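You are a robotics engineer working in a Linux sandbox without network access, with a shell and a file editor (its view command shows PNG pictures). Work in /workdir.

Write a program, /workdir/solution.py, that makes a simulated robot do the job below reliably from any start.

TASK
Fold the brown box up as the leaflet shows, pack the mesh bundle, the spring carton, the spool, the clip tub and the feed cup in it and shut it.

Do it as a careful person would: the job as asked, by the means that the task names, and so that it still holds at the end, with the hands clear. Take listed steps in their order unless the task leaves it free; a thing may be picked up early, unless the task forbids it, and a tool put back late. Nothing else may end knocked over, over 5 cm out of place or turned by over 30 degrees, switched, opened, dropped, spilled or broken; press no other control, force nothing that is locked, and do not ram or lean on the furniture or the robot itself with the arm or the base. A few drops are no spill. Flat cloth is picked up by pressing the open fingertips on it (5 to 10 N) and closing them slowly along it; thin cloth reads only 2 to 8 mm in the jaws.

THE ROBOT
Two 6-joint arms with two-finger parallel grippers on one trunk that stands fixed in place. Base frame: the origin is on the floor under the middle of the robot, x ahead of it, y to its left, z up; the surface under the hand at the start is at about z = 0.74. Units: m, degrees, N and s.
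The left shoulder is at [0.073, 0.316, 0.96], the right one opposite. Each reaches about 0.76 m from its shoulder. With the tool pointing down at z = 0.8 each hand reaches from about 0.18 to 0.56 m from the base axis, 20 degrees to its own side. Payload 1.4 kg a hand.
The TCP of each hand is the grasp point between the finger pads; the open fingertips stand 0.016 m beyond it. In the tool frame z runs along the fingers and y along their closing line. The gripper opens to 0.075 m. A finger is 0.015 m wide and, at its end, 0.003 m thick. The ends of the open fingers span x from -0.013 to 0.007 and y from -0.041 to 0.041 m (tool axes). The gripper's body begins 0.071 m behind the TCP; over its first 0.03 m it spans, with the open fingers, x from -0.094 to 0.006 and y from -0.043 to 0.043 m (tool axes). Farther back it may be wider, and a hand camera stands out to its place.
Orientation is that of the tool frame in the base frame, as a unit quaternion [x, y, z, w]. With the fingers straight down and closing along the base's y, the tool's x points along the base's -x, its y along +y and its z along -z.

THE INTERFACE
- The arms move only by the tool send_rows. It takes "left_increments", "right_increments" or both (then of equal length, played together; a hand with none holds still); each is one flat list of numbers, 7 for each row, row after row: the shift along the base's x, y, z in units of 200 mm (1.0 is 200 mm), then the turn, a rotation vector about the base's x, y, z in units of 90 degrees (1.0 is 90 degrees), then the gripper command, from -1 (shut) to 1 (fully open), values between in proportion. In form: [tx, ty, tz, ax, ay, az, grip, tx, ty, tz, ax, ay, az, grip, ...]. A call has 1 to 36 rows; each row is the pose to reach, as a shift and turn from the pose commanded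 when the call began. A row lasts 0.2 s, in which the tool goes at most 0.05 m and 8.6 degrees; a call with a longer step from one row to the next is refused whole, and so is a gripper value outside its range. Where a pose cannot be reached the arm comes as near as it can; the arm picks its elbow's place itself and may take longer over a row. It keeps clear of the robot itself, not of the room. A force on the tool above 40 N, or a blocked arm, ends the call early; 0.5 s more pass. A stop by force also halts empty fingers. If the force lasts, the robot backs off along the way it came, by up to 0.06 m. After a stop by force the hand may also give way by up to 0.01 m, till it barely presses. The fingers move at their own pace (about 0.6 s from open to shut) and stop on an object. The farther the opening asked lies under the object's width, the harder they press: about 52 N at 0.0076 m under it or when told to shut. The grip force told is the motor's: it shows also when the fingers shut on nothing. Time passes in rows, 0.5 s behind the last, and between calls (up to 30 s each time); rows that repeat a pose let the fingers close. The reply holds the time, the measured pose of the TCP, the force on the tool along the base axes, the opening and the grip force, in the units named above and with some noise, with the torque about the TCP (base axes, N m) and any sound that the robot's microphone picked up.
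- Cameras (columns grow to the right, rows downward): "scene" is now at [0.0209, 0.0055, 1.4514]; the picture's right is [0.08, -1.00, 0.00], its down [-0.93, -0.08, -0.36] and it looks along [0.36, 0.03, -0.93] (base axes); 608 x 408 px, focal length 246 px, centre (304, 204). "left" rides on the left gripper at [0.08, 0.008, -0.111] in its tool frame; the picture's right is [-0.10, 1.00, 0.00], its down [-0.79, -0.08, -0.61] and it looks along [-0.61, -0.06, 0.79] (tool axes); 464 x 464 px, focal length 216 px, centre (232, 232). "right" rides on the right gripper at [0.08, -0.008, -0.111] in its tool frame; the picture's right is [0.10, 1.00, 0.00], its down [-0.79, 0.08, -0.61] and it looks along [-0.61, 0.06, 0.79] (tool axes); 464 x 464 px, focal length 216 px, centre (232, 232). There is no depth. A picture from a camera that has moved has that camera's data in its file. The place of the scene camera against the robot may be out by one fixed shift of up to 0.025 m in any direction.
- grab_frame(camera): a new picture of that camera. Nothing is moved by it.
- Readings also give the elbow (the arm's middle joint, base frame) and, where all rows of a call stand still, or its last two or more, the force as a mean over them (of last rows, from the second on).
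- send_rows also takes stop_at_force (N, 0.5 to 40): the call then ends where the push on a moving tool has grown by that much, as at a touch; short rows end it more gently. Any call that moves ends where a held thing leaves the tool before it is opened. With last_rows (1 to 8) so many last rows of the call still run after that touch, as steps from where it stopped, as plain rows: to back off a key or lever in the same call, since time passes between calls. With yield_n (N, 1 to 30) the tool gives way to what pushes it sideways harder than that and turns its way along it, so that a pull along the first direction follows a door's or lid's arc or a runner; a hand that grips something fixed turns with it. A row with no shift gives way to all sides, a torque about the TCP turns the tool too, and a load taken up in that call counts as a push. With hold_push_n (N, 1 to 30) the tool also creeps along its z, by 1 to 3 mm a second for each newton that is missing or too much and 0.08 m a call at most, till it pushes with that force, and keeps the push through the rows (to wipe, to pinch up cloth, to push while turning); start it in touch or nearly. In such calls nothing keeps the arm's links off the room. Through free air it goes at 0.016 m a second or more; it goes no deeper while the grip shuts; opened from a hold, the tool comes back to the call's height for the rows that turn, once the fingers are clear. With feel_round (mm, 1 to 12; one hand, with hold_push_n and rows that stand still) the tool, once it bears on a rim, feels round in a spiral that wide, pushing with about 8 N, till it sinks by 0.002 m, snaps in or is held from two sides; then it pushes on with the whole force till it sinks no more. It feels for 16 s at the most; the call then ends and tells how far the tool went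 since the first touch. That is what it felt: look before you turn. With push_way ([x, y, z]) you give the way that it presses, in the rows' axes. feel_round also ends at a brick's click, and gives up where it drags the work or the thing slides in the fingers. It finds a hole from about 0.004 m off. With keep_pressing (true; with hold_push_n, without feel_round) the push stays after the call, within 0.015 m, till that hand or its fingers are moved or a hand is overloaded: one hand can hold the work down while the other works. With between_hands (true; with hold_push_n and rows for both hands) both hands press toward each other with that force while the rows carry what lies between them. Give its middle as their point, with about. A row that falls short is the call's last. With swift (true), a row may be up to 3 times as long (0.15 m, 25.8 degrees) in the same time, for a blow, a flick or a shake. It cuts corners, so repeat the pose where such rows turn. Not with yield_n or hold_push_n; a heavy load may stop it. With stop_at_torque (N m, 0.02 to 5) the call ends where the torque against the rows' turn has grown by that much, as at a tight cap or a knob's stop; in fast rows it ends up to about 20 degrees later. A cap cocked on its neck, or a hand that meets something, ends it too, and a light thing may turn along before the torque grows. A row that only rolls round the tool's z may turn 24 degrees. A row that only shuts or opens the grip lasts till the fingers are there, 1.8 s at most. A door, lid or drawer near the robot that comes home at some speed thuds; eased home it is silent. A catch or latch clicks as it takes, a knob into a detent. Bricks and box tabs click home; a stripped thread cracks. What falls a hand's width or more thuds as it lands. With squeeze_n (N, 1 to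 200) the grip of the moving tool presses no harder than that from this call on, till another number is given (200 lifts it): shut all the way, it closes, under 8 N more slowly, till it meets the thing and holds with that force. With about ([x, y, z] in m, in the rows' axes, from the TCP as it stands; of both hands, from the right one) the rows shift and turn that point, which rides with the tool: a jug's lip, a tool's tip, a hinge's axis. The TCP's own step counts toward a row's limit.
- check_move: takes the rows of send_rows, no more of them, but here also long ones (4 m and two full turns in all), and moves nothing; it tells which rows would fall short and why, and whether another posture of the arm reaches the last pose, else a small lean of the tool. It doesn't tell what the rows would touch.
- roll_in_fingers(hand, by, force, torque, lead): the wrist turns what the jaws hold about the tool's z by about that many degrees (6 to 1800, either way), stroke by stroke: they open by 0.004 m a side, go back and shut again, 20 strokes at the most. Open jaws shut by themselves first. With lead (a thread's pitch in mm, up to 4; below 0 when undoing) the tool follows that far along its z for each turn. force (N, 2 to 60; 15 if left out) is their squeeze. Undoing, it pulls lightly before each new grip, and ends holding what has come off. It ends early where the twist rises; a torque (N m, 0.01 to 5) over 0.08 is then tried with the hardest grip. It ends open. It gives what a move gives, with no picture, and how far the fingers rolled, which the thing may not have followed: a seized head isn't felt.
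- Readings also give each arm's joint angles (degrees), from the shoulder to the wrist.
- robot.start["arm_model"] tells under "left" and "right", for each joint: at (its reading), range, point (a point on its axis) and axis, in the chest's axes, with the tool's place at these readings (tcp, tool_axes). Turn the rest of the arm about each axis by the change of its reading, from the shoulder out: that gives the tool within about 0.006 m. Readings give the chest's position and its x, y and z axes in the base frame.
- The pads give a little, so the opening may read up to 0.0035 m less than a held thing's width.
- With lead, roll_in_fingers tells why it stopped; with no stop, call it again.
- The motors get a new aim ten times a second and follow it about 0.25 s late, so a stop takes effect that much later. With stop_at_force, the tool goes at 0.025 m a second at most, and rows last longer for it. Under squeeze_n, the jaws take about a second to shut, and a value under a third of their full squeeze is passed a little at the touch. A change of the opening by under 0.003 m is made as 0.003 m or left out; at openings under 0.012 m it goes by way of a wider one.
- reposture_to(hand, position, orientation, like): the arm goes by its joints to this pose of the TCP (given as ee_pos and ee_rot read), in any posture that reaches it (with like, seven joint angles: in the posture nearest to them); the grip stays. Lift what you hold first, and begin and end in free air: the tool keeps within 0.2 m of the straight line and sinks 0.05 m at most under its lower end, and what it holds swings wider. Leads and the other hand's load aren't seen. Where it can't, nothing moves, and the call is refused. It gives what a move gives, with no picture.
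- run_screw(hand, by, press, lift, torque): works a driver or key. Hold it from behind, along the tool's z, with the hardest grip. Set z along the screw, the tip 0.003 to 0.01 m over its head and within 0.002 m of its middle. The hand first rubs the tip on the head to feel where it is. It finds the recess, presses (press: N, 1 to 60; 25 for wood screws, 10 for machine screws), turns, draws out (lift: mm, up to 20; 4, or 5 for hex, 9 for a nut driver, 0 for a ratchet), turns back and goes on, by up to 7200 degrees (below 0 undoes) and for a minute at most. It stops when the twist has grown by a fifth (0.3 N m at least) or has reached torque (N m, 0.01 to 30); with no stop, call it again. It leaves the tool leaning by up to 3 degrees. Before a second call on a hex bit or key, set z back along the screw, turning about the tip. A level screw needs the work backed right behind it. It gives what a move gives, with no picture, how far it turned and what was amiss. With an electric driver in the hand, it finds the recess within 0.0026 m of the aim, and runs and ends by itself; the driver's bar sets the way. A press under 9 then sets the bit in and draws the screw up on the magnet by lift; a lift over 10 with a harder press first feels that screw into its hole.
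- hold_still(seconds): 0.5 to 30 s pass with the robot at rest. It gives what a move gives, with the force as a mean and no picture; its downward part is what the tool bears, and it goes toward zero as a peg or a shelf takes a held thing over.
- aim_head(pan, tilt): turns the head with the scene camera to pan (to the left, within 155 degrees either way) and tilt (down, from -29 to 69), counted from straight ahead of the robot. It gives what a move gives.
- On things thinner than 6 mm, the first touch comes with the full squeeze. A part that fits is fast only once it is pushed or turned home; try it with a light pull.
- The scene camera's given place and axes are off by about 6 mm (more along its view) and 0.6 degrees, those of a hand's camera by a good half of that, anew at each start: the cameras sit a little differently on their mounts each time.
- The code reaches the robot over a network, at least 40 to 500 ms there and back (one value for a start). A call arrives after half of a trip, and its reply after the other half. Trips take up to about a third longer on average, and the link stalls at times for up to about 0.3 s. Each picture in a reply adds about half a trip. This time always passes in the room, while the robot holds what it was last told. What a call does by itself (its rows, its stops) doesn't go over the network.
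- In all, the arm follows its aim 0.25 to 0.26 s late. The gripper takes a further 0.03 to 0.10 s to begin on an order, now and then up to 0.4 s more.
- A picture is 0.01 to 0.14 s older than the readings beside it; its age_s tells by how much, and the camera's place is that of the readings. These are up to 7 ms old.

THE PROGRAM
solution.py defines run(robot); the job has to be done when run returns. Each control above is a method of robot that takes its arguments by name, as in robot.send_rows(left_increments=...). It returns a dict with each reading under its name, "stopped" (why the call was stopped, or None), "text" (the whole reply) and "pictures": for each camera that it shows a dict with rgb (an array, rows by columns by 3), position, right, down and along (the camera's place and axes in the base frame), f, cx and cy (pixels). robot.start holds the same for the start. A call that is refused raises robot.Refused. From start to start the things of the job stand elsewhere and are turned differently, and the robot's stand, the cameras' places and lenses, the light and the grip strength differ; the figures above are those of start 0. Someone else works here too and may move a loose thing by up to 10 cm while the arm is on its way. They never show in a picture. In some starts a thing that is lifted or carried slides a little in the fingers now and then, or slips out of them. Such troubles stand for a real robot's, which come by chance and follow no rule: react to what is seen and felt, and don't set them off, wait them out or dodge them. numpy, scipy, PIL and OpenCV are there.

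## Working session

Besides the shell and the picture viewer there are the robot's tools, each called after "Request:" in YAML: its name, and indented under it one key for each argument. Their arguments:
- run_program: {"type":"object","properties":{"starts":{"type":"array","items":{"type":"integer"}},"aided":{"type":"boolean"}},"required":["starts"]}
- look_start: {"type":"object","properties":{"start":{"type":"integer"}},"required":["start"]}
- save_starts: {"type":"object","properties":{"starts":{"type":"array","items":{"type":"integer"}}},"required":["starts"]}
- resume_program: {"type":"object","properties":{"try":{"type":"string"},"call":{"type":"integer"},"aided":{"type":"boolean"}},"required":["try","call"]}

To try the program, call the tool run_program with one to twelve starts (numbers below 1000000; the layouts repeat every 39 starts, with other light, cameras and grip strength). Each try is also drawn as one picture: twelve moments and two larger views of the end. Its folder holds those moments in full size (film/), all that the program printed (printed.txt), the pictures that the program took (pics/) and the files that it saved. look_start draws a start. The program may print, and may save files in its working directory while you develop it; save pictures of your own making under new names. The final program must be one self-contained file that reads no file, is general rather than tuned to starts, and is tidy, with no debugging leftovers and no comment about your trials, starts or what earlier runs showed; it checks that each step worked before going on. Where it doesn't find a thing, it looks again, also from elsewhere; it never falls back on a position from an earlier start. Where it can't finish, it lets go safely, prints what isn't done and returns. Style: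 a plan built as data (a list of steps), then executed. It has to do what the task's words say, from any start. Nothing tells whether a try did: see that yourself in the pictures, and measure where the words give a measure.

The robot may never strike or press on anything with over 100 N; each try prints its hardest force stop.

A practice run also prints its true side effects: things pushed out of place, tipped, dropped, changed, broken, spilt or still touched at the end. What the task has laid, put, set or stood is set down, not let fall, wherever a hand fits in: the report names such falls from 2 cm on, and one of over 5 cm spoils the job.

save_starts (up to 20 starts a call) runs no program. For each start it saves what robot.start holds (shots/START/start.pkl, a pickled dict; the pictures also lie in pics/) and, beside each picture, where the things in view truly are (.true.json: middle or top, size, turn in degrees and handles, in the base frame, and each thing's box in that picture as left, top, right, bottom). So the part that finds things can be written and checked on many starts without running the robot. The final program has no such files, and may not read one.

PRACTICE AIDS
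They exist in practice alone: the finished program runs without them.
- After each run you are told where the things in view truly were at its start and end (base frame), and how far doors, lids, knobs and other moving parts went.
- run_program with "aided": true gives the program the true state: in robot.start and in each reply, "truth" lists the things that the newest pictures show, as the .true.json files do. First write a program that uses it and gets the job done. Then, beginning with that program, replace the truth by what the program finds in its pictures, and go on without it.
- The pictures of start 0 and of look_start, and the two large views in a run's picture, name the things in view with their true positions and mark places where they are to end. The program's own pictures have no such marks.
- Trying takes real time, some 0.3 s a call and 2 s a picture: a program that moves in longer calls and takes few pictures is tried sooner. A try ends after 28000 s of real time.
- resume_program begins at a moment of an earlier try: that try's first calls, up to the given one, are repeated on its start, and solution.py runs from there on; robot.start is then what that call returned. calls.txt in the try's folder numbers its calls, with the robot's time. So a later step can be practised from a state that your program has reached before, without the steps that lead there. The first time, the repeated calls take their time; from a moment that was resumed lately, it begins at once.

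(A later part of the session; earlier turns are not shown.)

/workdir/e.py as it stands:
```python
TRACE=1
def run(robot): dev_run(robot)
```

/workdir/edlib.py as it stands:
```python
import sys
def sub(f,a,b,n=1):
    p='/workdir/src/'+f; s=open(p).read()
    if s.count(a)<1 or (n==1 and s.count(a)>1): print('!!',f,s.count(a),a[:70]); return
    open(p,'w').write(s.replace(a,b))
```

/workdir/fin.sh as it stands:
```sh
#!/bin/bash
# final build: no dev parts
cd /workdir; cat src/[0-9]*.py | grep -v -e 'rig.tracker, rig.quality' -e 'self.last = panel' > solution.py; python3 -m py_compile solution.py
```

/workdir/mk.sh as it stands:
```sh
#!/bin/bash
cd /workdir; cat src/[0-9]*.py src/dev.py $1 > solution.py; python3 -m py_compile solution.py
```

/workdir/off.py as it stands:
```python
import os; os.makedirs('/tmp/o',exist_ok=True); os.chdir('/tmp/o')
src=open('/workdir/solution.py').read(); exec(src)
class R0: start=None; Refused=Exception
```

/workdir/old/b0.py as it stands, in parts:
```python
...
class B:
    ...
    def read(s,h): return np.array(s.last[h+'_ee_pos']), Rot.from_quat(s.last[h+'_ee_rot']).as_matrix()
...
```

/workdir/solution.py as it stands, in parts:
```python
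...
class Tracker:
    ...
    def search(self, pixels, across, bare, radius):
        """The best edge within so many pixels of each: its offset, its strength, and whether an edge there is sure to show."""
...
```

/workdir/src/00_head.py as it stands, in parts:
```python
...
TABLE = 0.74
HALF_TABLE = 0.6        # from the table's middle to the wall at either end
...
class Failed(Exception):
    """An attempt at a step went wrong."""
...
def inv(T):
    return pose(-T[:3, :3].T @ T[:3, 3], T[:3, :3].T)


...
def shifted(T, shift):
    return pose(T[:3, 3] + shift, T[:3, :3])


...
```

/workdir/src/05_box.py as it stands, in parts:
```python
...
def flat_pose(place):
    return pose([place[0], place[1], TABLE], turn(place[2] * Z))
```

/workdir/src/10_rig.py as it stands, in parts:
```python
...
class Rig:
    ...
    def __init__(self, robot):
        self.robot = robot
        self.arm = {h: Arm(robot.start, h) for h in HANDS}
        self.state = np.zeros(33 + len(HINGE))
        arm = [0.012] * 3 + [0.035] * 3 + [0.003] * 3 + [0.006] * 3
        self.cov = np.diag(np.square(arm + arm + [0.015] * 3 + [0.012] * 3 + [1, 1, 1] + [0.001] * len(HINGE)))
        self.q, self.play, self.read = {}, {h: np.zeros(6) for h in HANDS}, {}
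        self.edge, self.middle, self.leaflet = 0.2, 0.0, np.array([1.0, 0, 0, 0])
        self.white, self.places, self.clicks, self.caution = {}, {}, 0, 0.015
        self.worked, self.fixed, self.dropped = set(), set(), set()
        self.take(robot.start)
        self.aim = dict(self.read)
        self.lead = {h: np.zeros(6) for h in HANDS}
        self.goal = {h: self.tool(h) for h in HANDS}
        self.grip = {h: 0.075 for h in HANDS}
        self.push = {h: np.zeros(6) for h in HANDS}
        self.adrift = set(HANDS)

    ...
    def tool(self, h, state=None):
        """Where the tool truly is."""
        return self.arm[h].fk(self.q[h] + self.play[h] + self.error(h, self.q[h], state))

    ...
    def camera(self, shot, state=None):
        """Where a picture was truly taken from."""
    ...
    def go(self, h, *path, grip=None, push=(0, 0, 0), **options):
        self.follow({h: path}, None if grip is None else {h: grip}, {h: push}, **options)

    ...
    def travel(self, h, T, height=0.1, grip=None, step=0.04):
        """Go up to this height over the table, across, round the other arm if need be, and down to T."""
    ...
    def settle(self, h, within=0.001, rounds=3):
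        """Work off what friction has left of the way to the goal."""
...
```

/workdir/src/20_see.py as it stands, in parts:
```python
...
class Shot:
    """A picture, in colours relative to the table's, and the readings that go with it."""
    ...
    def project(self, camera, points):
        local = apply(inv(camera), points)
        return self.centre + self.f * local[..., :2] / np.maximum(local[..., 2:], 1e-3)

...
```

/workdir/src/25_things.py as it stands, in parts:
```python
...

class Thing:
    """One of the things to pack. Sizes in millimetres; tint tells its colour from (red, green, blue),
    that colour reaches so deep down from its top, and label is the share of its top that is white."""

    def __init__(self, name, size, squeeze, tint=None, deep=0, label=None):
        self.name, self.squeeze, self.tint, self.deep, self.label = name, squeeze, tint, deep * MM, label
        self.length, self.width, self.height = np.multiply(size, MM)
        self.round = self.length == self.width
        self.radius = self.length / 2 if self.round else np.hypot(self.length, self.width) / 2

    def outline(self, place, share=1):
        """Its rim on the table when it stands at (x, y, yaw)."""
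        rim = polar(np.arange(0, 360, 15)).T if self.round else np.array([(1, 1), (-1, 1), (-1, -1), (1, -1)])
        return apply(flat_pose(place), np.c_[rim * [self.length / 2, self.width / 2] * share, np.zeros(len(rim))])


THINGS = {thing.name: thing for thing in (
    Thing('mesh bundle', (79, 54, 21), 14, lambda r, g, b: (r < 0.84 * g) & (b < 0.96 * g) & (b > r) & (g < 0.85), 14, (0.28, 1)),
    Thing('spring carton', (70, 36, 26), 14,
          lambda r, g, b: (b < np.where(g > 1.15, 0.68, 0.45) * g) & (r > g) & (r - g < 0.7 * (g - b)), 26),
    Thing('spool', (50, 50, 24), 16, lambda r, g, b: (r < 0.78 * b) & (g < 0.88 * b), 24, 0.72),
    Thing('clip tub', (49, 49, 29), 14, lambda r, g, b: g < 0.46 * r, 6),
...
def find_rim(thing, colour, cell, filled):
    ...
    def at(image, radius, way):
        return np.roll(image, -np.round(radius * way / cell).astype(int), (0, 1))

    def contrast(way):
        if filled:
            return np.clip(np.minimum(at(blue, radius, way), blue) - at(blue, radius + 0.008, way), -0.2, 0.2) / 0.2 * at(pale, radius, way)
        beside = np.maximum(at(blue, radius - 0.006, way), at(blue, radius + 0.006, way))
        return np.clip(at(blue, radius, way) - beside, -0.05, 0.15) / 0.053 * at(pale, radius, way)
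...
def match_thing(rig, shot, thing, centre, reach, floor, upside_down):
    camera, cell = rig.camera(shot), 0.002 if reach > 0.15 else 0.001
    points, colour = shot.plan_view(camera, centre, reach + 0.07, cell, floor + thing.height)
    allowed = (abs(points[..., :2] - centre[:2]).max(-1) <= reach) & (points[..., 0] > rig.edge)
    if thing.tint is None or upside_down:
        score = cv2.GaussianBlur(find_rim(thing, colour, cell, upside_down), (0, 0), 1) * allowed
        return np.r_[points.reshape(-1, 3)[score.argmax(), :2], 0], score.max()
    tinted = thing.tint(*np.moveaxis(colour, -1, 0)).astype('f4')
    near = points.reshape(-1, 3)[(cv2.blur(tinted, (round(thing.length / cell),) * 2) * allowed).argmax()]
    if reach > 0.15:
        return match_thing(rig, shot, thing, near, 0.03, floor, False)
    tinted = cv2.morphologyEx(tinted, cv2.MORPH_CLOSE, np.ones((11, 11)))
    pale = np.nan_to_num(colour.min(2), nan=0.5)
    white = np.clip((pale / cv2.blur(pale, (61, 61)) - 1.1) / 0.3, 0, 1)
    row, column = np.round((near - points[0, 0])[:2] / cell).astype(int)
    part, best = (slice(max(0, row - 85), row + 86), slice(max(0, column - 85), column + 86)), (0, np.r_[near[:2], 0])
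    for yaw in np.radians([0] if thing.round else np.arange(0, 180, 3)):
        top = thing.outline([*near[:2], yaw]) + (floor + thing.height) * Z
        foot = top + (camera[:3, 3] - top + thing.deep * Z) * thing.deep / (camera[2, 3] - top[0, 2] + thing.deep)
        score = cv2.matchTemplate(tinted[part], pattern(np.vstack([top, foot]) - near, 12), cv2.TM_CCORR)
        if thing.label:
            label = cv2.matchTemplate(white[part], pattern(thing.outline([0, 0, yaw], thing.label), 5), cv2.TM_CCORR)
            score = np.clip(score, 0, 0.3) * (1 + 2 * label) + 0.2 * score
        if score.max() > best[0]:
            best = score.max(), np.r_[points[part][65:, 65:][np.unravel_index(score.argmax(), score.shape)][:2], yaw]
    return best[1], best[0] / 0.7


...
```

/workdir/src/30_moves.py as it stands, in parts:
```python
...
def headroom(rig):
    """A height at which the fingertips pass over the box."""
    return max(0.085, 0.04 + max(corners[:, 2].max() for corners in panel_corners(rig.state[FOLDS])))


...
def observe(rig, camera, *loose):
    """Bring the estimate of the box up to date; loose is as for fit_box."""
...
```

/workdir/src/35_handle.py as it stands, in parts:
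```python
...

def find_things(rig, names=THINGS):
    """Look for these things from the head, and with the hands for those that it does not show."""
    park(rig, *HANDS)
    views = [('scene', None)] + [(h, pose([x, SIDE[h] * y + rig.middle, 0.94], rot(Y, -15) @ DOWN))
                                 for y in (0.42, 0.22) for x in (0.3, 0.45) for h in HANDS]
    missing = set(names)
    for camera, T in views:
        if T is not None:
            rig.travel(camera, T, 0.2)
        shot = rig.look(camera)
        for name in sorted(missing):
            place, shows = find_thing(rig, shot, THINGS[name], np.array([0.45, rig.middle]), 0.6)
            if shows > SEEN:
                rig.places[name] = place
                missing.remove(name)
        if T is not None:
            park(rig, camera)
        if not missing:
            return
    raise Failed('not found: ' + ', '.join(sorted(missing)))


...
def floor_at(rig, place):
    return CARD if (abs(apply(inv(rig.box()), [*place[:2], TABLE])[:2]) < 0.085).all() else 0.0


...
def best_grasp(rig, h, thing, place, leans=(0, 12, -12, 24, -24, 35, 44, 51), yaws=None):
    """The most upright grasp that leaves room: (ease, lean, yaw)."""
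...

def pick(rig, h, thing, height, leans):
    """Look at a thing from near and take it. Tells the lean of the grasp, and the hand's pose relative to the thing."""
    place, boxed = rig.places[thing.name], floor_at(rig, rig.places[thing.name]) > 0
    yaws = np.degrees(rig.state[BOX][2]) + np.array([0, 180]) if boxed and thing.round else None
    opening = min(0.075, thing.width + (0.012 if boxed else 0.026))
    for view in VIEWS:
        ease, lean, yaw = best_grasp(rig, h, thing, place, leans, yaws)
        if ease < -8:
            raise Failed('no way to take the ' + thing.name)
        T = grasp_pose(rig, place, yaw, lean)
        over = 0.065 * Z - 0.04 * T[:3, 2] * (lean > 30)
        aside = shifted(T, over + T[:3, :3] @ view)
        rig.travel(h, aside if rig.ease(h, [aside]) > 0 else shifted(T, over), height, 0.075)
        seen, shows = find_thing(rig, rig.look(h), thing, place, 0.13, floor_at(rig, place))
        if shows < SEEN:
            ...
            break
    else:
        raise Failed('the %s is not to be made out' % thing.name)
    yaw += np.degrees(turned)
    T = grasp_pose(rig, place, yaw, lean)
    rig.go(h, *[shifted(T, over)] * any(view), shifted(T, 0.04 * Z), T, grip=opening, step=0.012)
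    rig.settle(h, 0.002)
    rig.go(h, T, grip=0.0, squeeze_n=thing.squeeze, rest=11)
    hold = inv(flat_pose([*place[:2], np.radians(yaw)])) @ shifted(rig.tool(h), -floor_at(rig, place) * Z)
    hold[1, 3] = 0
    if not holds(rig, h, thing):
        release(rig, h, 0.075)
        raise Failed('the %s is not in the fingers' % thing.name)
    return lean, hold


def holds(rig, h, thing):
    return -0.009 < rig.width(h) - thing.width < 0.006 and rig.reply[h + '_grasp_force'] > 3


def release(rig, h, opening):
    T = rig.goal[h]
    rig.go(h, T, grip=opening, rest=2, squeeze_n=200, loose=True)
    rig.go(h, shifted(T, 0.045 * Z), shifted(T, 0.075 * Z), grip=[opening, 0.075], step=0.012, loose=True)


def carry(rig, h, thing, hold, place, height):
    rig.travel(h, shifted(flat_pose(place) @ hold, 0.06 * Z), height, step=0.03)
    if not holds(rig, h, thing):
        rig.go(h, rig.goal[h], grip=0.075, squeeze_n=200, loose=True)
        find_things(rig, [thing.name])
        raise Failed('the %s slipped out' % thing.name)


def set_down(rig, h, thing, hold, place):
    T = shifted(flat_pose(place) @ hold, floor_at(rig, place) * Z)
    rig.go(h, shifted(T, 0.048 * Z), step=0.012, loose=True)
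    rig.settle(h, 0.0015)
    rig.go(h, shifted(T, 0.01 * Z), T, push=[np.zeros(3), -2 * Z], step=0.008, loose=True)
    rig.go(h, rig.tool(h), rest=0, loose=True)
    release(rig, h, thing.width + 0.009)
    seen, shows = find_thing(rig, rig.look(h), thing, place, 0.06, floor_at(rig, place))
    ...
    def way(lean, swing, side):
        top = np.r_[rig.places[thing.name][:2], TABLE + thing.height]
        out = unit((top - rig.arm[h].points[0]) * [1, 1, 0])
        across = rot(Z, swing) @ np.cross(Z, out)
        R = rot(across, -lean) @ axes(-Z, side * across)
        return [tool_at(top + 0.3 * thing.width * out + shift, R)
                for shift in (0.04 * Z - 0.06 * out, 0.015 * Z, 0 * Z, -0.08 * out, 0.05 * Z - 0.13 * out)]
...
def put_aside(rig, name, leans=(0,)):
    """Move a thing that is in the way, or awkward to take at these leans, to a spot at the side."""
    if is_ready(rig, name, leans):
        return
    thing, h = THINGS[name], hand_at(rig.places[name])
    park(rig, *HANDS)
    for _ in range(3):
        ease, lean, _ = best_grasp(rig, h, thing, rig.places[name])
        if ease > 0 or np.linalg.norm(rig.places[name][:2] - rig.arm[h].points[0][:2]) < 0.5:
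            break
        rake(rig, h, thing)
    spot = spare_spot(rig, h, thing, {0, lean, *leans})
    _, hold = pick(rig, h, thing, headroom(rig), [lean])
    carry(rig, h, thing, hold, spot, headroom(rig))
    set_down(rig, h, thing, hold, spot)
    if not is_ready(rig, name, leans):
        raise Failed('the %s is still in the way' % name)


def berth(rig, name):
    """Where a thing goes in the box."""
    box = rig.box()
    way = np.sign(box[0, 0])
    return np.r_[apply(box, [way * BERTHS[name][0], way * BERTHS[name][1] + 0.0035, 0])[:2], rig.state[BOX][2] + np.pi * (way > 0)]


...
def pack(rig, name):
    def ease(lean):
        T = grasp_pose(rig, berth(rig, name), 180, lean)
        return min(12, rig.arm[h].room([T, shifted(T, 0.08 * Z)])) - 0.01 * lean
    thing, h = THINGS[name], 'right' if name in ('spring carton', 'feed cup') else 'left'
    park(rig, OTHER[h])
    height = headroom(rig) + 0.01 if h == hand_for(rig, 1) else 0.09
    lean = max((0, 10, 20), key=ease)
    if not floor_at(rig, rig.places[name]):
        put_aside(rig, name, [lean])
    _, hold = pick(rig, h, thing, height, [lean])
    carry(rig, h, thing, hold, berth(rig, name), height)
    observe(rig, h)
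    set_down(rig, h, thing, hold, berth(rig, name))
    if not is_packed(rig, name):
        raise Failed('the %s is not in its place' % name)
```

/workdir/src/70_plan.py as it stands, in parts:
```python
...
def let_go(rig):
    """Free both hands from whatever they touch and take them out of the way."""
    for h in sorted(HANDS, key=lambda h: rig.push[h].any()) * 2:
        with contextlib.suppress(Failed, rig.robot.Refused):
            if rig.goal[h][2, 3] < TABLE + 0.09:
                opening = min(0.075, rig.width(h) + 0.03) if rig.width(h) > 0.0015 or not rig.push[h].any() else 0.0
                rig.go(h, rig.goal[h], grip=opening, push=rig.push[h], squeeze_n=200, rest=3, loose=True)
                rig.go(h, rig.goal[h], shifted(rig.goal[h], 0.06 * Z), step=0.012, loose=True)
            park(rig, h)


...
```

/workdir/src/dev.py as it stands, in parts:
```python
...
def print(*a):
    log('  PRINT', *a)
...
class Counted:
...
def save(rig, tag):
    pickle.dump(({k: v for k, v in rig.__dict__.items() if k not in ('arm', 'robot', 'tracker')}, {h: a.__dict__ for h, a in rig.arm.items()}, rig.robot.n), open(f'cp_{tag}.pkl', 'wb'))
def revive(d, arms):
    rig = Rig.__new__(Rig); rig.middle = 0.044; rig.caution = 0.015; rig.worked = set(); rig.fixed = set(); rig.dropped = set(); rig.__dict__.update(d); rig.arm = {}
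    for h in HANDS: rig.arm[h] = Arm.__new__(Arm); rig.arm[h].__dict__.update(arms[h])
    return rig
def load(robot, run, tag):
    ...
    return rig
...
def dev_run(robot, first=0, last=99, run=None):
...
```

```bash
cd /workdir; grep " q[01]" runs/145_start3/log.txt | head -12; python3 - <<'E'
exec(open('/workdir/edlib.py').read())
sub('25_things.py', '''            return np.clip(np.minimum(at(blue, radius, way), blue) - at(blue, radius + 0.008, way), -0.2, 0.2) / 0.2 * at(pale, radius, way)
''', '''            rise = np.minimum(at(blue, radius, way), blue) - at(blue, radius + 0.008, way)
            return np.clip(rise, -0.2, 0.2) / 0.1 * at(pale, radius, way) - 1
''')
sub('25_things.py', '''    if thing.tint is None or upside_down:
''', '''    for name in rig.places.keys() - {thing.name} if upside_down else ():
        allowed &= np.linalg.norm(points[..., :2] - rig.places[name][:2], axis=-1) > 0.035
    if thing.tint is None or upside_down:
''')
E
./mk.sh e.py; python3 /tmp/ud.py
```

```text
  33 s clip t q1.02 [395 200] e[15  0]
  33 s feed c q1.36 [ 458 -470] e[15  0]
  33 s mesh b q1.20 [295 223] e[14 -1] 0
  33 s spool q1.24 [573 331] e[18  2]
  33 s spring q1.17 [ 260 -516] e[14  0] -4
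  35 l clip t q0.48 [395 201] e[15  1]
  37 s clip t q1.02 [395 200] e[15  0]
  39 l clip t q0.41 [396 200] e[16  0]
  41 s clip t q1.03 [395 200] e[15  0]
  43 l clip t q1.16 [396 200] e[16  0]
  61 r feed c q1.57 [ 451 -474] e[ 8 -4]
  80 l spool q1.17 [568 334] e[13  5]
145_start3/tu_0056.pkl scene 0.6 0.99 [16. -1.] upright 0.0
145_start3/tu_0056.pkl scene 0.13 1.0 [16. -1.] upright 0.0
145_start3/tu_0058.pkl left 0.6 0.91 [12.  1.] upright 0.0
145_start3/tu_0058.pkl left 0.13 1.0 [12.  2.] upright 0.0
('clip tub', '-') 50 0.27
('clip tub', 'feed cup') 4 0.36
('clip tub', 'mesh bundle') 1 0.12
('clip tub', 'spool') 5 0.08
('feed cup', '-') 45 0.48
('feed cup', 'feed cup') 1 0.19
('feed cup', 'mesh bundle') 7 0.26
('feed cup', 'spool') 7 0.8
('spool', '-') 45 0.29
('spool', 'feed cup') 2 0.07
('spool', 'mesh bundle') 1 0.09
('spool', 'spool') 12 0.53
scene ('clip tub', '-') 20 0.73
scene ('feed cup', '-') 20 0.79
```

```bash
cd /workdir; cat > /tmp/ud2.py <<'E'
import sys, builtins, json
exec(open('/workdir/off.py').read()); P=builtins.print
for f in sorted(glob.glob('/workdir/runs/13[49]_*/ob_*.pkl'))[::5]:
    d,arms,cam,pic,loose,start,truth=pickle.load(open(f,'rb'))
    if cam!='scene' or not d['places']: continue
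    rig=revive(d,arms); sh=Shot(rig,cam,pic)
    for n in ('clip tub','feed cup'):
        p,q=match_thing(rig,sh,THINGS[n],np.array([.45,rig.middle]),.6,0,True)
        if q>0.5: P(f[14:],n,round(q,2),np.round(p[:2]*1000),round(rig.middle*1000),np.round(sh.project(rig.camera(sh),np.r_[p[:2],.77])))
E
python3 /tmp/ud2.py | head -30
```

```text
134_start38/ob_0681.pkl feed cup 0.78 [764. 544.] -56 [157. 114.]
134_start65/ob_0774.pkl clip tub 0.54 [704. 526.] -48 [146. 122.]
134_start65/ob_0774.pkl feed cup 0.71 [704. 526.] -48 [146. 122.]
134_start70/ob_0838.pkl feed cup 0.8 [ 750. -648.] -48 [474. 124.]
134_start76/ob_0739.pkl feed cup 0.82 [760. 646.] 68 [137. 114.]
139_start81/ob_0100.pkl feed cup 0.51 [1024.  248.] -104 [250.  81.]
139_start87/ob_0823.pkl feed cup 0.54 [1034.  388.] 72 [227.  74.]
139_start89/ob_0719.pkl clip tub 0.62 [712. 504.] -96 [172. 129.]
139_start89/ob_0719.pkl feed cup 0.71 [712. 504.] -96 [172. 129.]
139_start91/ob_0960.pkl feed cup 0.75 [738. 618.] 48 [140. 126.]
139_start95/ob_0751.pkl feed cup 0.76 [768. 646.] 108 [92. 90.]
```

```bash
cd /workdir; python3 - <<'E'
exec(open('/workdir/edlib.py').read())
sub('25_things.py', '''    for name in rig.places.keys() - {thing.name} if upside_down else ():
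        allowed &= np.linalg.norm(points[..., :2] - rig.places[name][:2], axis=-1) > 0.035
''', '''    if upside_down:
        apart = [np.linalg.norm(points[..., :2] - place[:2], axis=-1) > 0.04 for name, place in rig.places.items() if name != thing.name]
        allowed &= np.all(apart, 0) & (abs(points[..., 1] - rig.middle) < HALF_TABLE - 0.045)
''')
sub('10_rig.py', "self.white, self.places, self.clicks, self.caution = {}, {}, 0, 0.015", "self.white, self.places, self.loads, self.clicks, self.caution = {}, {}, {}, 0, 0.015")
sub('dev.py', "rig.dropped = set();", "rig.dropped = set(); rig.loads = {};")
sub('35_handle.py', '''def pick(rig, h, thing, height, leans):
    """Look at a thing from near and take it. Tells the lean of the grasp, and the hand's pose relative to the thing."""
''', '''def pick(rig, h, thing, height, lean):
    """Look at a thing from near and take it."""
''')
sub('35_handle.py', "ease, lean, yaw = best_grasp(rig, h, thing, place, leans, yaws)", "ease, _, yaw = best_grasp(rig, h, thing, place, [lean], yaws)")
sub('35_handle.py', '''    hold = inv(flat_pose([*place[:2], np.radians(yaw)])) @ shifted(rig.tool(h), -floor_at(rig, place) * Z)
    hold[1, 3] = 0
    if not holds(rig, h, thing):
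        release(rig, h, 0.075)
        raise Failed('the %s is not in the fingers' % thing.name)
    return lean, hold
''', '''    if not holds(rig, h, thing):
        release(rig, h, 0.075)
        raise Failed('the %s is not in the fingers' % thing.name)
    origin = np.r_[place[:2], np.radians(yaw)]
    hold = inv(flat_pose(origin)) @ shifted(rig.tool(h), -floor_at(rig, place) * Z)
    hold[1, 3] = 0
    rig.loads[h] = Load(thing, hold, origin, height)
''')
sub('35_handle.py', '''def carry(rig, h, thing, hold, place, height):
    rig.travel(h, shifted(flat_pose(place) @ hold, 0.06 * Z), height, step=0.03)
    if not holds(rig, h, thing):
        rig.go(h, rig.goal[h], grip=0.075, squeeze_n=200, loose=True)
        find_things(rig, [thing.name])
        raise Failed('the %s slipped out' % thing.name)


def set_down(rig, h, thing, hold, place):
    T = shifted(flat_pose(place) @ hold, floor_at(rig, place) * Z)
    rig.go(h, shifted(T, 0.048 * Z), step=0.012, loose=True)
    rig.settle(h, 0.0015)
    rig.go(h, shifted(T, 0.01 * Z), T, push=[np.zeros(3), -2 * Z], step=0.008, loose=True)
    rig.go(h, rig.tool(h), rest=0, loose=True)
''', '''def check_load(rig, h):
    """If the load has slipped out, find where it went, and fail."""
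    if not holds(rig, h, rig.loads[h].thing):
        name = rig.loads.pop(h).thing.name
        rig.dropped.add(name)
        rig.go(h, rig.goal[h], grip=0.075, squeeze_n=200, loose=True)
        find_things(rig, [name])
        raise Failed('the %s slipped out' % name)


def carry(rig, h, place):
    rig.travel(h, shifted(flat_pose(place) @ rig.loads[h].hold, 0.06 * Z), rig.loads[h].height, step=0.03)
    check_load(rig, h)


def set_down(rig, h, place):
    T = shifted(flat_pose(place) @ rig.loads[h].hold, floor_at(rig, place) * Z)
    rig.go(h, shifted(T, 0.048 * Z), step=0.012, loose=True)
    rig.settle(h, 0.0015)
    check_load(rig, h)
    rig.go(h, shifted(T, 0.01 * Z), T, push=[np.zeros(3), -2 * Z], step=0.008, loose=True)
    rig.go(h, rig.tool(h), rest=0, loose=True)
    thing = rig.loads.pop(h).thing
''')
sub('35_handle.py', '''    _, hold = pick(rig, h, thing, headroom(rig), [lean])
    carry(rig, h, thing, hold, spot, headroom(rig))
    set_down(rig, h, thing, hold, spot)
''', '''    pick(rig, h, thing, headroom(rig), lean)
    carry(rig, h, spot)
    set_down(rig, h, spot)
''')
sub('35_handle.py', '''    _, hold = pick(rig, h, thing, height, [lean])
    carry(rig, h, thing, hold, berth(rig, name), height)
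    observe(rig, h)
    set_down(rig, h, thing, hold, berth(rig, name))
''', '''    pick(rig, h, thing, height, lean)
    carry(rig, h, berth(rig, name))
    observe(rig, h)
    set_down(rig, h, berth(rig, name))
''')
sub('35_handle.py', '''

def find_things(''', '''Load = collections.namedtuple('Load', 'thing hold origin height')       # hold is the hand's pose relative to the thing


def find_things(''')
sub('70_plan.py', '''    """Free both hands from whatever they touch and take them out of the way."""
''', '''    """Put back what the hands carry, free them from whatever they touch and take them out of the way."""
''')
sub('70_plan.py', '''            if rig.goal[h][2, 3] < TABLE + 0.09:
''', '''            if h in rig.loads:
                carry(rig, h, rig.loads[h].origin)
                set_down(rig, h, rig.loads[h].origin)
            if rig.goal[h][2, 3] < TABLE + 0.09:
''')
E
sed -n 1,32p src/00_head.py; grep -n "pick(\|carry(\|set_down(" src/*.py; sed -n 1,16p src/35_handle.py
```

```text
"""Fold the mailer box as the leaflet shows, pack five things in it and shut it.

PLAN, at the end of the file, lists the steps. One running estimate holds the errors of the arms and cameras, the
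box's place and the angle of every fold; each picture of the box's edges improves it. The joints are soft, so
forces are set by aiming beyond what is touched. Every step checks its outcome and is tried again if need be.
"""
import contextlib
import re

import cv2
import numpy as np
from scipy.spatial.transform import Rotation

TABLE = 0.74
HALF_TABLE = 0.6        # from the table's middle to the wall at either end
MM = 0.001
X, Y, Z = np.eye(3)
HANDS = ('left', 'right')
SIDE = {'left': 1, 'right': -1}
OTHER = {'left': 'right', 'right': 'left'}


class Failed(Exception):
    """An attempt at a step went wrong."""


# ---------------------------------------------------------------- geometry

def unit(v):
    v = np.asarray(v, float)
    return v / np.linalg.norm(v)

src/35_handle.py:79:def pick(rig, h, thing, height, lean):
src/35_handle.py:137:def carry(rig, h, place):
src/35_handle.py:142:def set_down(rig, h, place):
src/35_handle.py:225:    pick(rig, h, thing, headroom(rig), lean)
src/35_handle.py:226:    carry(rig, h, spot)
src/35_handle.py:227:    set_down(rig, h, spot)
src/35_handle.py:255:    pick(rig, h, thing, height, lean)
src/35_handle.py:256:    carry(rig, h, berth(rig, name))
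src/35_handle.py:258:    set_down(rig, h, berth(rig, name))
src/70_plan.py:35:                carry(rig, h, rig.loads[h].origin)
src/70_plan.py:36:                set_down(rig, h, rig.loads[h].origin)


# ---------------------------------------------------------------- handling the things

SEEN = 0.66         # how well a thing must show to be believed
PAD = np.array([0, 0, 0.008])
VIEWS = [(0, 0, 0), (-0.05, 0.05, -0.02), (-0.05, -0.05, -0.02), (0, 0, 0)]      # shifts of the looking hand, against glare
BERTHS = {'mesh bundle': (-0.0385, -0.036), 'spring carton': (0.043, -0.036),       # from the middle of the box, base axes
          'spool': (0.0535, 0.036), 'clip tub': (-0.0035, 0.036), 'feed cup': (-0.057, 0.036)}
Load = collections.namedtuple('Load', 'thing hold origin height')       # hold is the hand's pose relative to the thing


def find_things(rig, names=THINGS):
    """Look for these things from the head, and with the hands for those that it does not show."""
    park(rig, *HANDS)
    views = [('scene', None)] + [(h, pose([x, SIDE[h] * y + rig.middle, 0.94], rot(Y, -15) @ DOWN))
```

```bash
cd /workdir; python3 - <<'E'
exec(open('/workdir/edlib.py').read())
sub('00_head.py', "import contextlib\n", "import collections\nimport contextlib\n")
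sub('35_handle.py', "SEEN = 0.66         # how well a thing must show to be believed\n", "")
sub('25_things.py', "class Thing:", "SEEN = 0.66         # how well a thing must show to be believed\n\n\nclass Thing:")
sub('dev.py', "('arm', 'robot', 'tracker')", "('arm', 'robot', 'tracker', 'loads')", 2)
E
cat > t1.py <<'E'
TRACE=1
def run(robot):
    d, arms = pickle.load(open('/workdir/runs/145_start3/tu_0056.pkl', 'rb'))[:2]
    rig = revive(d, arms); rig.robot = Counted(robot, 56); rig.dropped.add('clip tub'); rig.places['clip tub'] = np.array([.396, .2, 0])
    find_things(rig, ['clip tub']); save(rig, 4)
    global load, carry
    load = lambda *a: rig
    plain, seen = carry, set()
    def carry(rig, h, place):
        key = rig.loads[h].thing.name, rig.at_step
        plain(rig, h, place)
        if key not in seen and key[0] in ('mesh bundle', 'feed cup'): seen.add(key); raise Failed('TEST stop')
    dev_run(robot, 4, 99, 'x')
E
./mk.sh t1.py; sed -n 54,58p runs/145_start3/calls.txt
```

```text
54 133.1 s send_rows
55 133.3 s grab_frame
56 133.7 s grab_frame
57 137.9 s send_rows
58 138.2 s grab_frame
```

Request:
resume_program:
  try: "145_start3"
  call: 56
  aided: true

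```text
start 3: the program ran to its end; ended at 2001 s after 911 calls; force stops 1, the hardest at 40 N; side effects: none; picture: runs/146_start3/film.png
truly, at the start (base frame, m): brown box middle [0.312, -0.078, 0.741], turned 159.0 degrees; mesh bundle middle [0.281, 0.224, 0.75], turned -156.0 degrees; brown box inside top [0.312, -0.08, 0.743], turned 159.0 degrees; spring carton middle [0.246, -0.516, 0.753], turned 37.0 degrees; spool middle [0.555, 0.329, 0.752], turned -146.0 degrees; clip tub middle [0.38, 0.2, 0.754], turned 22.0 degrees; feed cup middle [0.443, -0.47, 0.755], turned 98.0 degrees; brown box left back ear middle [0.379, -0.219, 0.741], turned to 0.0 degrees (shut 90.0, open 0.0); brown box inner wall middle [0.369, 0.069, 0.741], turned to 0.0 degrees (shut 90.0, open 0.0); brown box back wall middle [0.273, -0.179, 0.741], turned to -0.0 degrees (shut 90.0, open 0.0); brown box right front ear middle [0.247, 0.066, 0.741], turned to -0.0 degrees (shut 90.0, open 0.0); brown box wall top middle [0.36, 0.046, 0.741], turned to -0.0 degrees (shut 90.0, open 0.0); brown box front wall middle [0.351, 0.023, 0.741], turned to -0.0 degrees (shut 90.0, open 0.0); brown box left side middle [0.418, -0.119, 0.741], turned to 0.0 degrees (shut 90.0, open 0.0); brown box left lid wing middle [0.332, -0.315, 0.741], turned to 0.0 degrees (shut 90.0, open 0.0); brown box lid middle [0.236, -0.275, 0.741], turned to 0.0 degrees (shut 90.0, open 0.0)
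truly, at the end (base frame, m): brown box middle [0.323, -0.024, 0.741], turned -179.0 degrees; mesh bundle middle [0.283, -0.062, 0.753], turned -180.0 degrees; brown box inside top [0.323, -0.026, 0.743], turned -179.0 degrees; spring carton middle [0.368, -0.065, 0.756], turned 0.0 degrees; spool middle [0.374, 0.01, 0.755], turned -70.0 degrees; clip tub middle [0.321, 0.011, 0.757], turned 113.0 degrees; feed cup middle [0.266, 0.005, 0.758], turned 129.0 degrees; brown box right back ear middle [0.257, -0.108, 0.763], turned to 90.6 degrees (shut 90.0, open 0.0); brown box back wall middle [0.324, -0.111, 0.763], turned to 87.8 degrees (shut 90.0, open 0.0); brown box wall top middle [0.322, 0.06, 0.785], turned to 78.2 degrees (shut 90.0, open 0.0); brown box right front ear middle [0.257, 0.059, 0.763], turned to 89.6 degrees (shut 90.0, open 0.0); brown box left back ear middle [0.391, -0.106, 0.763], turned to 90.6 degrees (shut 90.0, open 0.0); brown box front wall middle [0.321, 0.063, 0.763], turned to 89.5 degrees (shut 90.0, open 0.0); brown box inner wall middle [0.322, 0.056, 0.765], turned to 100.7 degrees (shut 90.0, open 0.0)
truly, parts that move: brown box left back ear turns from 90 (shut) to 0 (open) degrees: 0 at the start, 0 to 91.8 on the way, 90.6 at the end; brown box inner wall turns from 90 (shut) to 0 (open) degrees: 0 at the start, 0 to 100.7 on the way, 100.7 at the end; brown box back wall turns from 90 (shut) to 0 (open) degrees: -0 at the start, -0 to 87.8 on the way, 87.8 at the end; brown box right front ear turns from 90 (shut) to 0 (open) degrees: -0 at the start, -0 to 89.7 on the way, 89.6 at the end; brown box wall top turns from 90 (shut) to 0 (open) degrees: -0 at the start, -0 to 78.3 on the way, 78.2 at the end; brown box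 front wall turns from 90 (shut) to 0 (open) degrees: -0 at the start, -0 to 89.5 on the way, 89.5 at the end; brown box left side turns from 90 (shut) to 0 (open) degrees: 0 at the start, 0 to 89.6 on the way, 89.6 at the end; brown box left lid wing turns from 90 (shut) to 0 (open) degrees: 0 at the start, 0 to 87.5 on the way, 87.5 at the end
```

```bash
cd /workdir; grep "PRINT\|clip t\|#end\|!" runs/146_start3/log.txt | cut -c1-150; tail -n 3 runs/146_start3/log.txt | cut -c1-200; python3 - <<'E'
from PIL import Image
import glob
d='runs/146_start3/'
im=Image.open(d+'film.png'); print(im.size); im.crop((0,400,1280,1000)).save('m.png')
E
```

```text
  57 s clip t q0.99 [466 140] e[16 -1] tilt 180
  PRINT get the mesh bundle out of the way: TEST stop
#7 get the clip tub out of the way @110 t232
  114 l clip t q1.00 [463 144] e[13  3] tilt 180
  127 l clip t q1.00 [317 372] 
   ! 137 send_rows ['stopped in row 3 (right hand):  40 N ; the commanded pose is now the measured one', [3, 2]] | stopped in row 3 (right hand): the 
  PRINT square the blank: stopped in row 3 (right hand): the force on the tool passed its limit at 40 N (the readings are from after the stop); the co
   ! 234 send_rows ['stopped in row 26 (left hand): the arm was blocked; the commanded pose is now the measured one', [3, 1]] | stopped in row 26 (lef
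   ! 309 send_rows ['stopped in row 18 (left hand): the held thing left the tool; the commanded pose is now the measured one', [1, 0]] | stopped in ro
   ! 507 send_rows ['stopped in row 2 (left hand): the held thing left the tool; the commanded pose is now the measured one', [1, 4]] | stopped in row
   ! 512 send_rows ['stopped in row 4 (left hand): the held thing left the tool; the commanded pose is now the measured one', [1, 5]] | stopped in row
   ! 521 send_rows ['heard: click, click'] | None
   ! 590 send_rows ['stopped in row 22 (right hand): the arm was blocked (hand on something outside); the commanded pose is now the measured one', [1,
   ! 634 send_rows ['stopped in row 29 (right hand): the arm was blocked; the commanded pose is now the measured one', [0, 2]] | stopped in row 29 (ri
  PRINT pack the mesh bundle: TEST stop
#30 pack the clip tub @872 t1806
  874 l clip t q1.00 [315 369] 
  889 l clip t q1.00 [332   9] e[11 -2] tilt 180
  PRINT pack the feed cup: TEST stop
#end @967 t2001 pics 101
    966  r [101.  340.6 316. ] g 0.0 41 roll 0 F [-2 -1  2] BW=88
  967 s  478 0.87 (335 -24 181) e[12 -0 0.1] BW=86/88 L=93 LBE=95/91
#end @967 t2001 pics 101
(1280, 1000)
```

View /workdir/m.png

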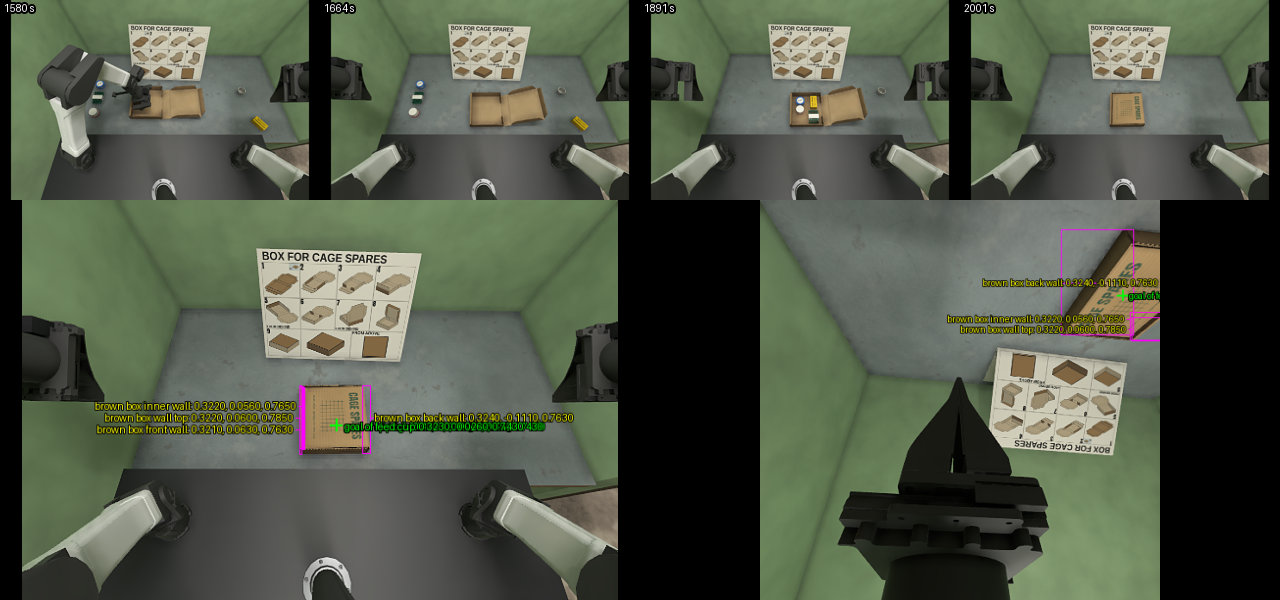

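```bash
cd /workdir; ./fin.sh; cp solution.py old/final_147.py; md5sum solution.py; wc -l solution.py; python3 - <<'E'
import ast,re
s=open('/workdir/solution.py').read(); t=ast.parse(s)
names=[n.name for n in ast.walk(t) if isinstance(n,(ast.FunctionDef,ast.ClassDef))]+[x.id for n in t.body if isinstance(n,ast.Assign) for tt in n.targets for x in ast.walk(tt) if isinstance(x,ast.Name)]
print('unused:',[n for n in names if len(re.findall(r'\b'+n+r'\b',s))<2 and not n.startswith('__')])
print('long:',[(i+1,len(l)) for i,l in enumerate(s.split('\n')) if len(l)>140])
print([l.strip() for l in s.split('\n') if re.search(r'open\(|truth|pickle|print\(|TODO|debug|\brun \d|start \d',l)])
E
sed -n '/^def find_rim/,/^def bare_table/p' solution.py
```

```text
b48a54c814ea824201cec0b94f5b094a  solution.py
2011 solution.py
unused: ['run']
long: []
["print('%s: %s' % (text, trouble))", "print('Not done: ' + '; '.join(step[0] for step in plan[k:]))"]
def find_rim(thing, colour, cell, filled):
    """How well a thin pale ring of the thing's size shows round each cell, or, if filled, a pale disc."""
    blue = cv2.GaussianBlur(np.log(np.nan_to_num(colour[..., 2], nan=1)), (0, 0), 0.0012 / cell)
    pale = (abs(warmth_of(colour)) < 0.17) & (colour[..., 2] > 0.7)
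    radius = thing.radius - (0.0065 if filled else 0.0015)

    def at(image, radius, way):
        return np.roll(image, -np.round(radius * way / cell).astype(int), (0, 1))

    def contrast(way):
        if filled:
            rise = np.minimum(at(blue, radius, way), blue) - at(blue, radius + 0.008, way)
            return np.clip(rise, -0.2, 0.2) / 0.1 * at(pale, radius, way) - 1
        beside = np.maximum(at(blue, radius - 0.006, way), at(blue, radius + 0.006, way))
        return np.clip(at(blue, radius, way) - beside, -0.05, 0.15) / 0.053 * at(pale, radius, way)
    return np.mean([contrast(way) for way in polar(np.arange(0, 360, 15)).T], 0)


def match_thing(rig, shot, thing, centre, reach, floor, upside_down):
    camera, cell = rig.camera(shot), 0.002 if reach > 0.15 else 0.001
    points, colour = shot.plan_view(camera, centre, reach + 0.07, cell, floor + thing.height)
    allowed = (abs(points[..., :2] - centre[:2]).max(-1) <= reach) & (points[..., 0] > rig.edge)
    if upside_down:
        apart = [np.linalg.norm(points[..., :2] - place[:2], axis=-1) > 0.04 for name, place in rig.places.items() if name != thing.name]
        allowed &= np.all(apart, 0) & (abs(points[..., 1] - rig.middle) < HALF_TABLE - 0.045)
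    if thing.tint is None or upside_down:
        score = cv2.GaussianBlur(find_rim(thing, colour, cell, upside_down), (0, 0), 1) * allowed
        return np.r_[points.reshape(-1, 3)[score.argmax(), :2], 0], score.max()
    tinted = thing.tint(*np.moveaxis(colour, -1, 0)).astype('f4')
    near = points.reshape(-1, 3)[(cv2.blur(tinted, (round(thing.length / cell),) * 2) * allowed).argmax()]
    if reach > 0.15:
        return match_thing(rig, shot, thing, near, 0.03, floor, False)
    tinted = cv2.morphologyEx(tinted, cv2.MORPH_CLOSE, np.ones((11, 11)))
    pale = np.nan_to_num(colour.min(2), nan=0.5)
    white = np.clip((pale / cv2.blur(pale, (61, 61)) - 1.1) / 0.3, 0, 1)
    row, column = np.round((near - points[0, 0])[:2] / cell).astype(int)
    part, best = (slice(max(0, row - 85), row + 86), slice(max(0, column - 85), column + 86)), (0, np.r_[near[:2], 0])
    for yaw in np.radians([0] if thing.round else np.arange(0, 180, 3)):
        top = thing.outline([*near[:2], yaw]) + (floor + thing.height) * Z
        foot = top + (camera[:3, 3] - top + thing.deep * Z) * thing.deep / (camera[2, 3] - top[0, 2] + thing.deep)
        score = cv2.matchTemplate(tinted[part], pattern(np.vstack([top, foot]) - near, 12), cv2.TM_CCORR)
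        if thing.label:
            label = cv2.matchTemplate(white[part], pattern(thing.outline([0, 0, yaw], thing.label), 5), cv2.TM_CCORR)
            score = np.clip(score, 0, 0.3) * (1 + 2 * label) + 0.2 * score
        if score.max() > best[0]:
            best = score.max(), np.r_[points[part][65:, 65:][np.unravel_index(score.argmax(), score.shape)][:2], yaw]
    return best[1], best[0] / 0.7


def find_thing(rig, shot, thing, centre, reach, floor=0.0):
    """Where (x, y, yaw) a thing stands within reach of a point, and how well it shows there (about 1 when plainly).
    A round thing that has been dropped may show its pale underside."""
    place, shows = match_thing(rig, shot, thing, centre, reach, floor, False)
    if shows < SEEN and thing.round and thing.name in rig.dropped:
        return match_thing(rig, shot, thing, centre, reach, floor, True)
    return place, shows


def bare_table(rig, shot):
```

```bash
cd /workdir; python3 - <<'E'
exec(open('/workdir/edlib.py').read())
sub('25_things.py', '''def match_thing(rig, shot, thing, centre, reach, floor, upside_down):
''', '''def match_thing(rig, shot, thing, centre, reach, floor, upside_down):
    """The place at which the thing's top, or its underside, best fits the picture, and the score of that fit."""
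''')
E
./fin.sh; cp solution.py old/final_147.py; cp -r src old/src_147; md5sum solution.py
```

```text
1441e140801fe97dc97ab75ae43b5dd8  solution.py
```

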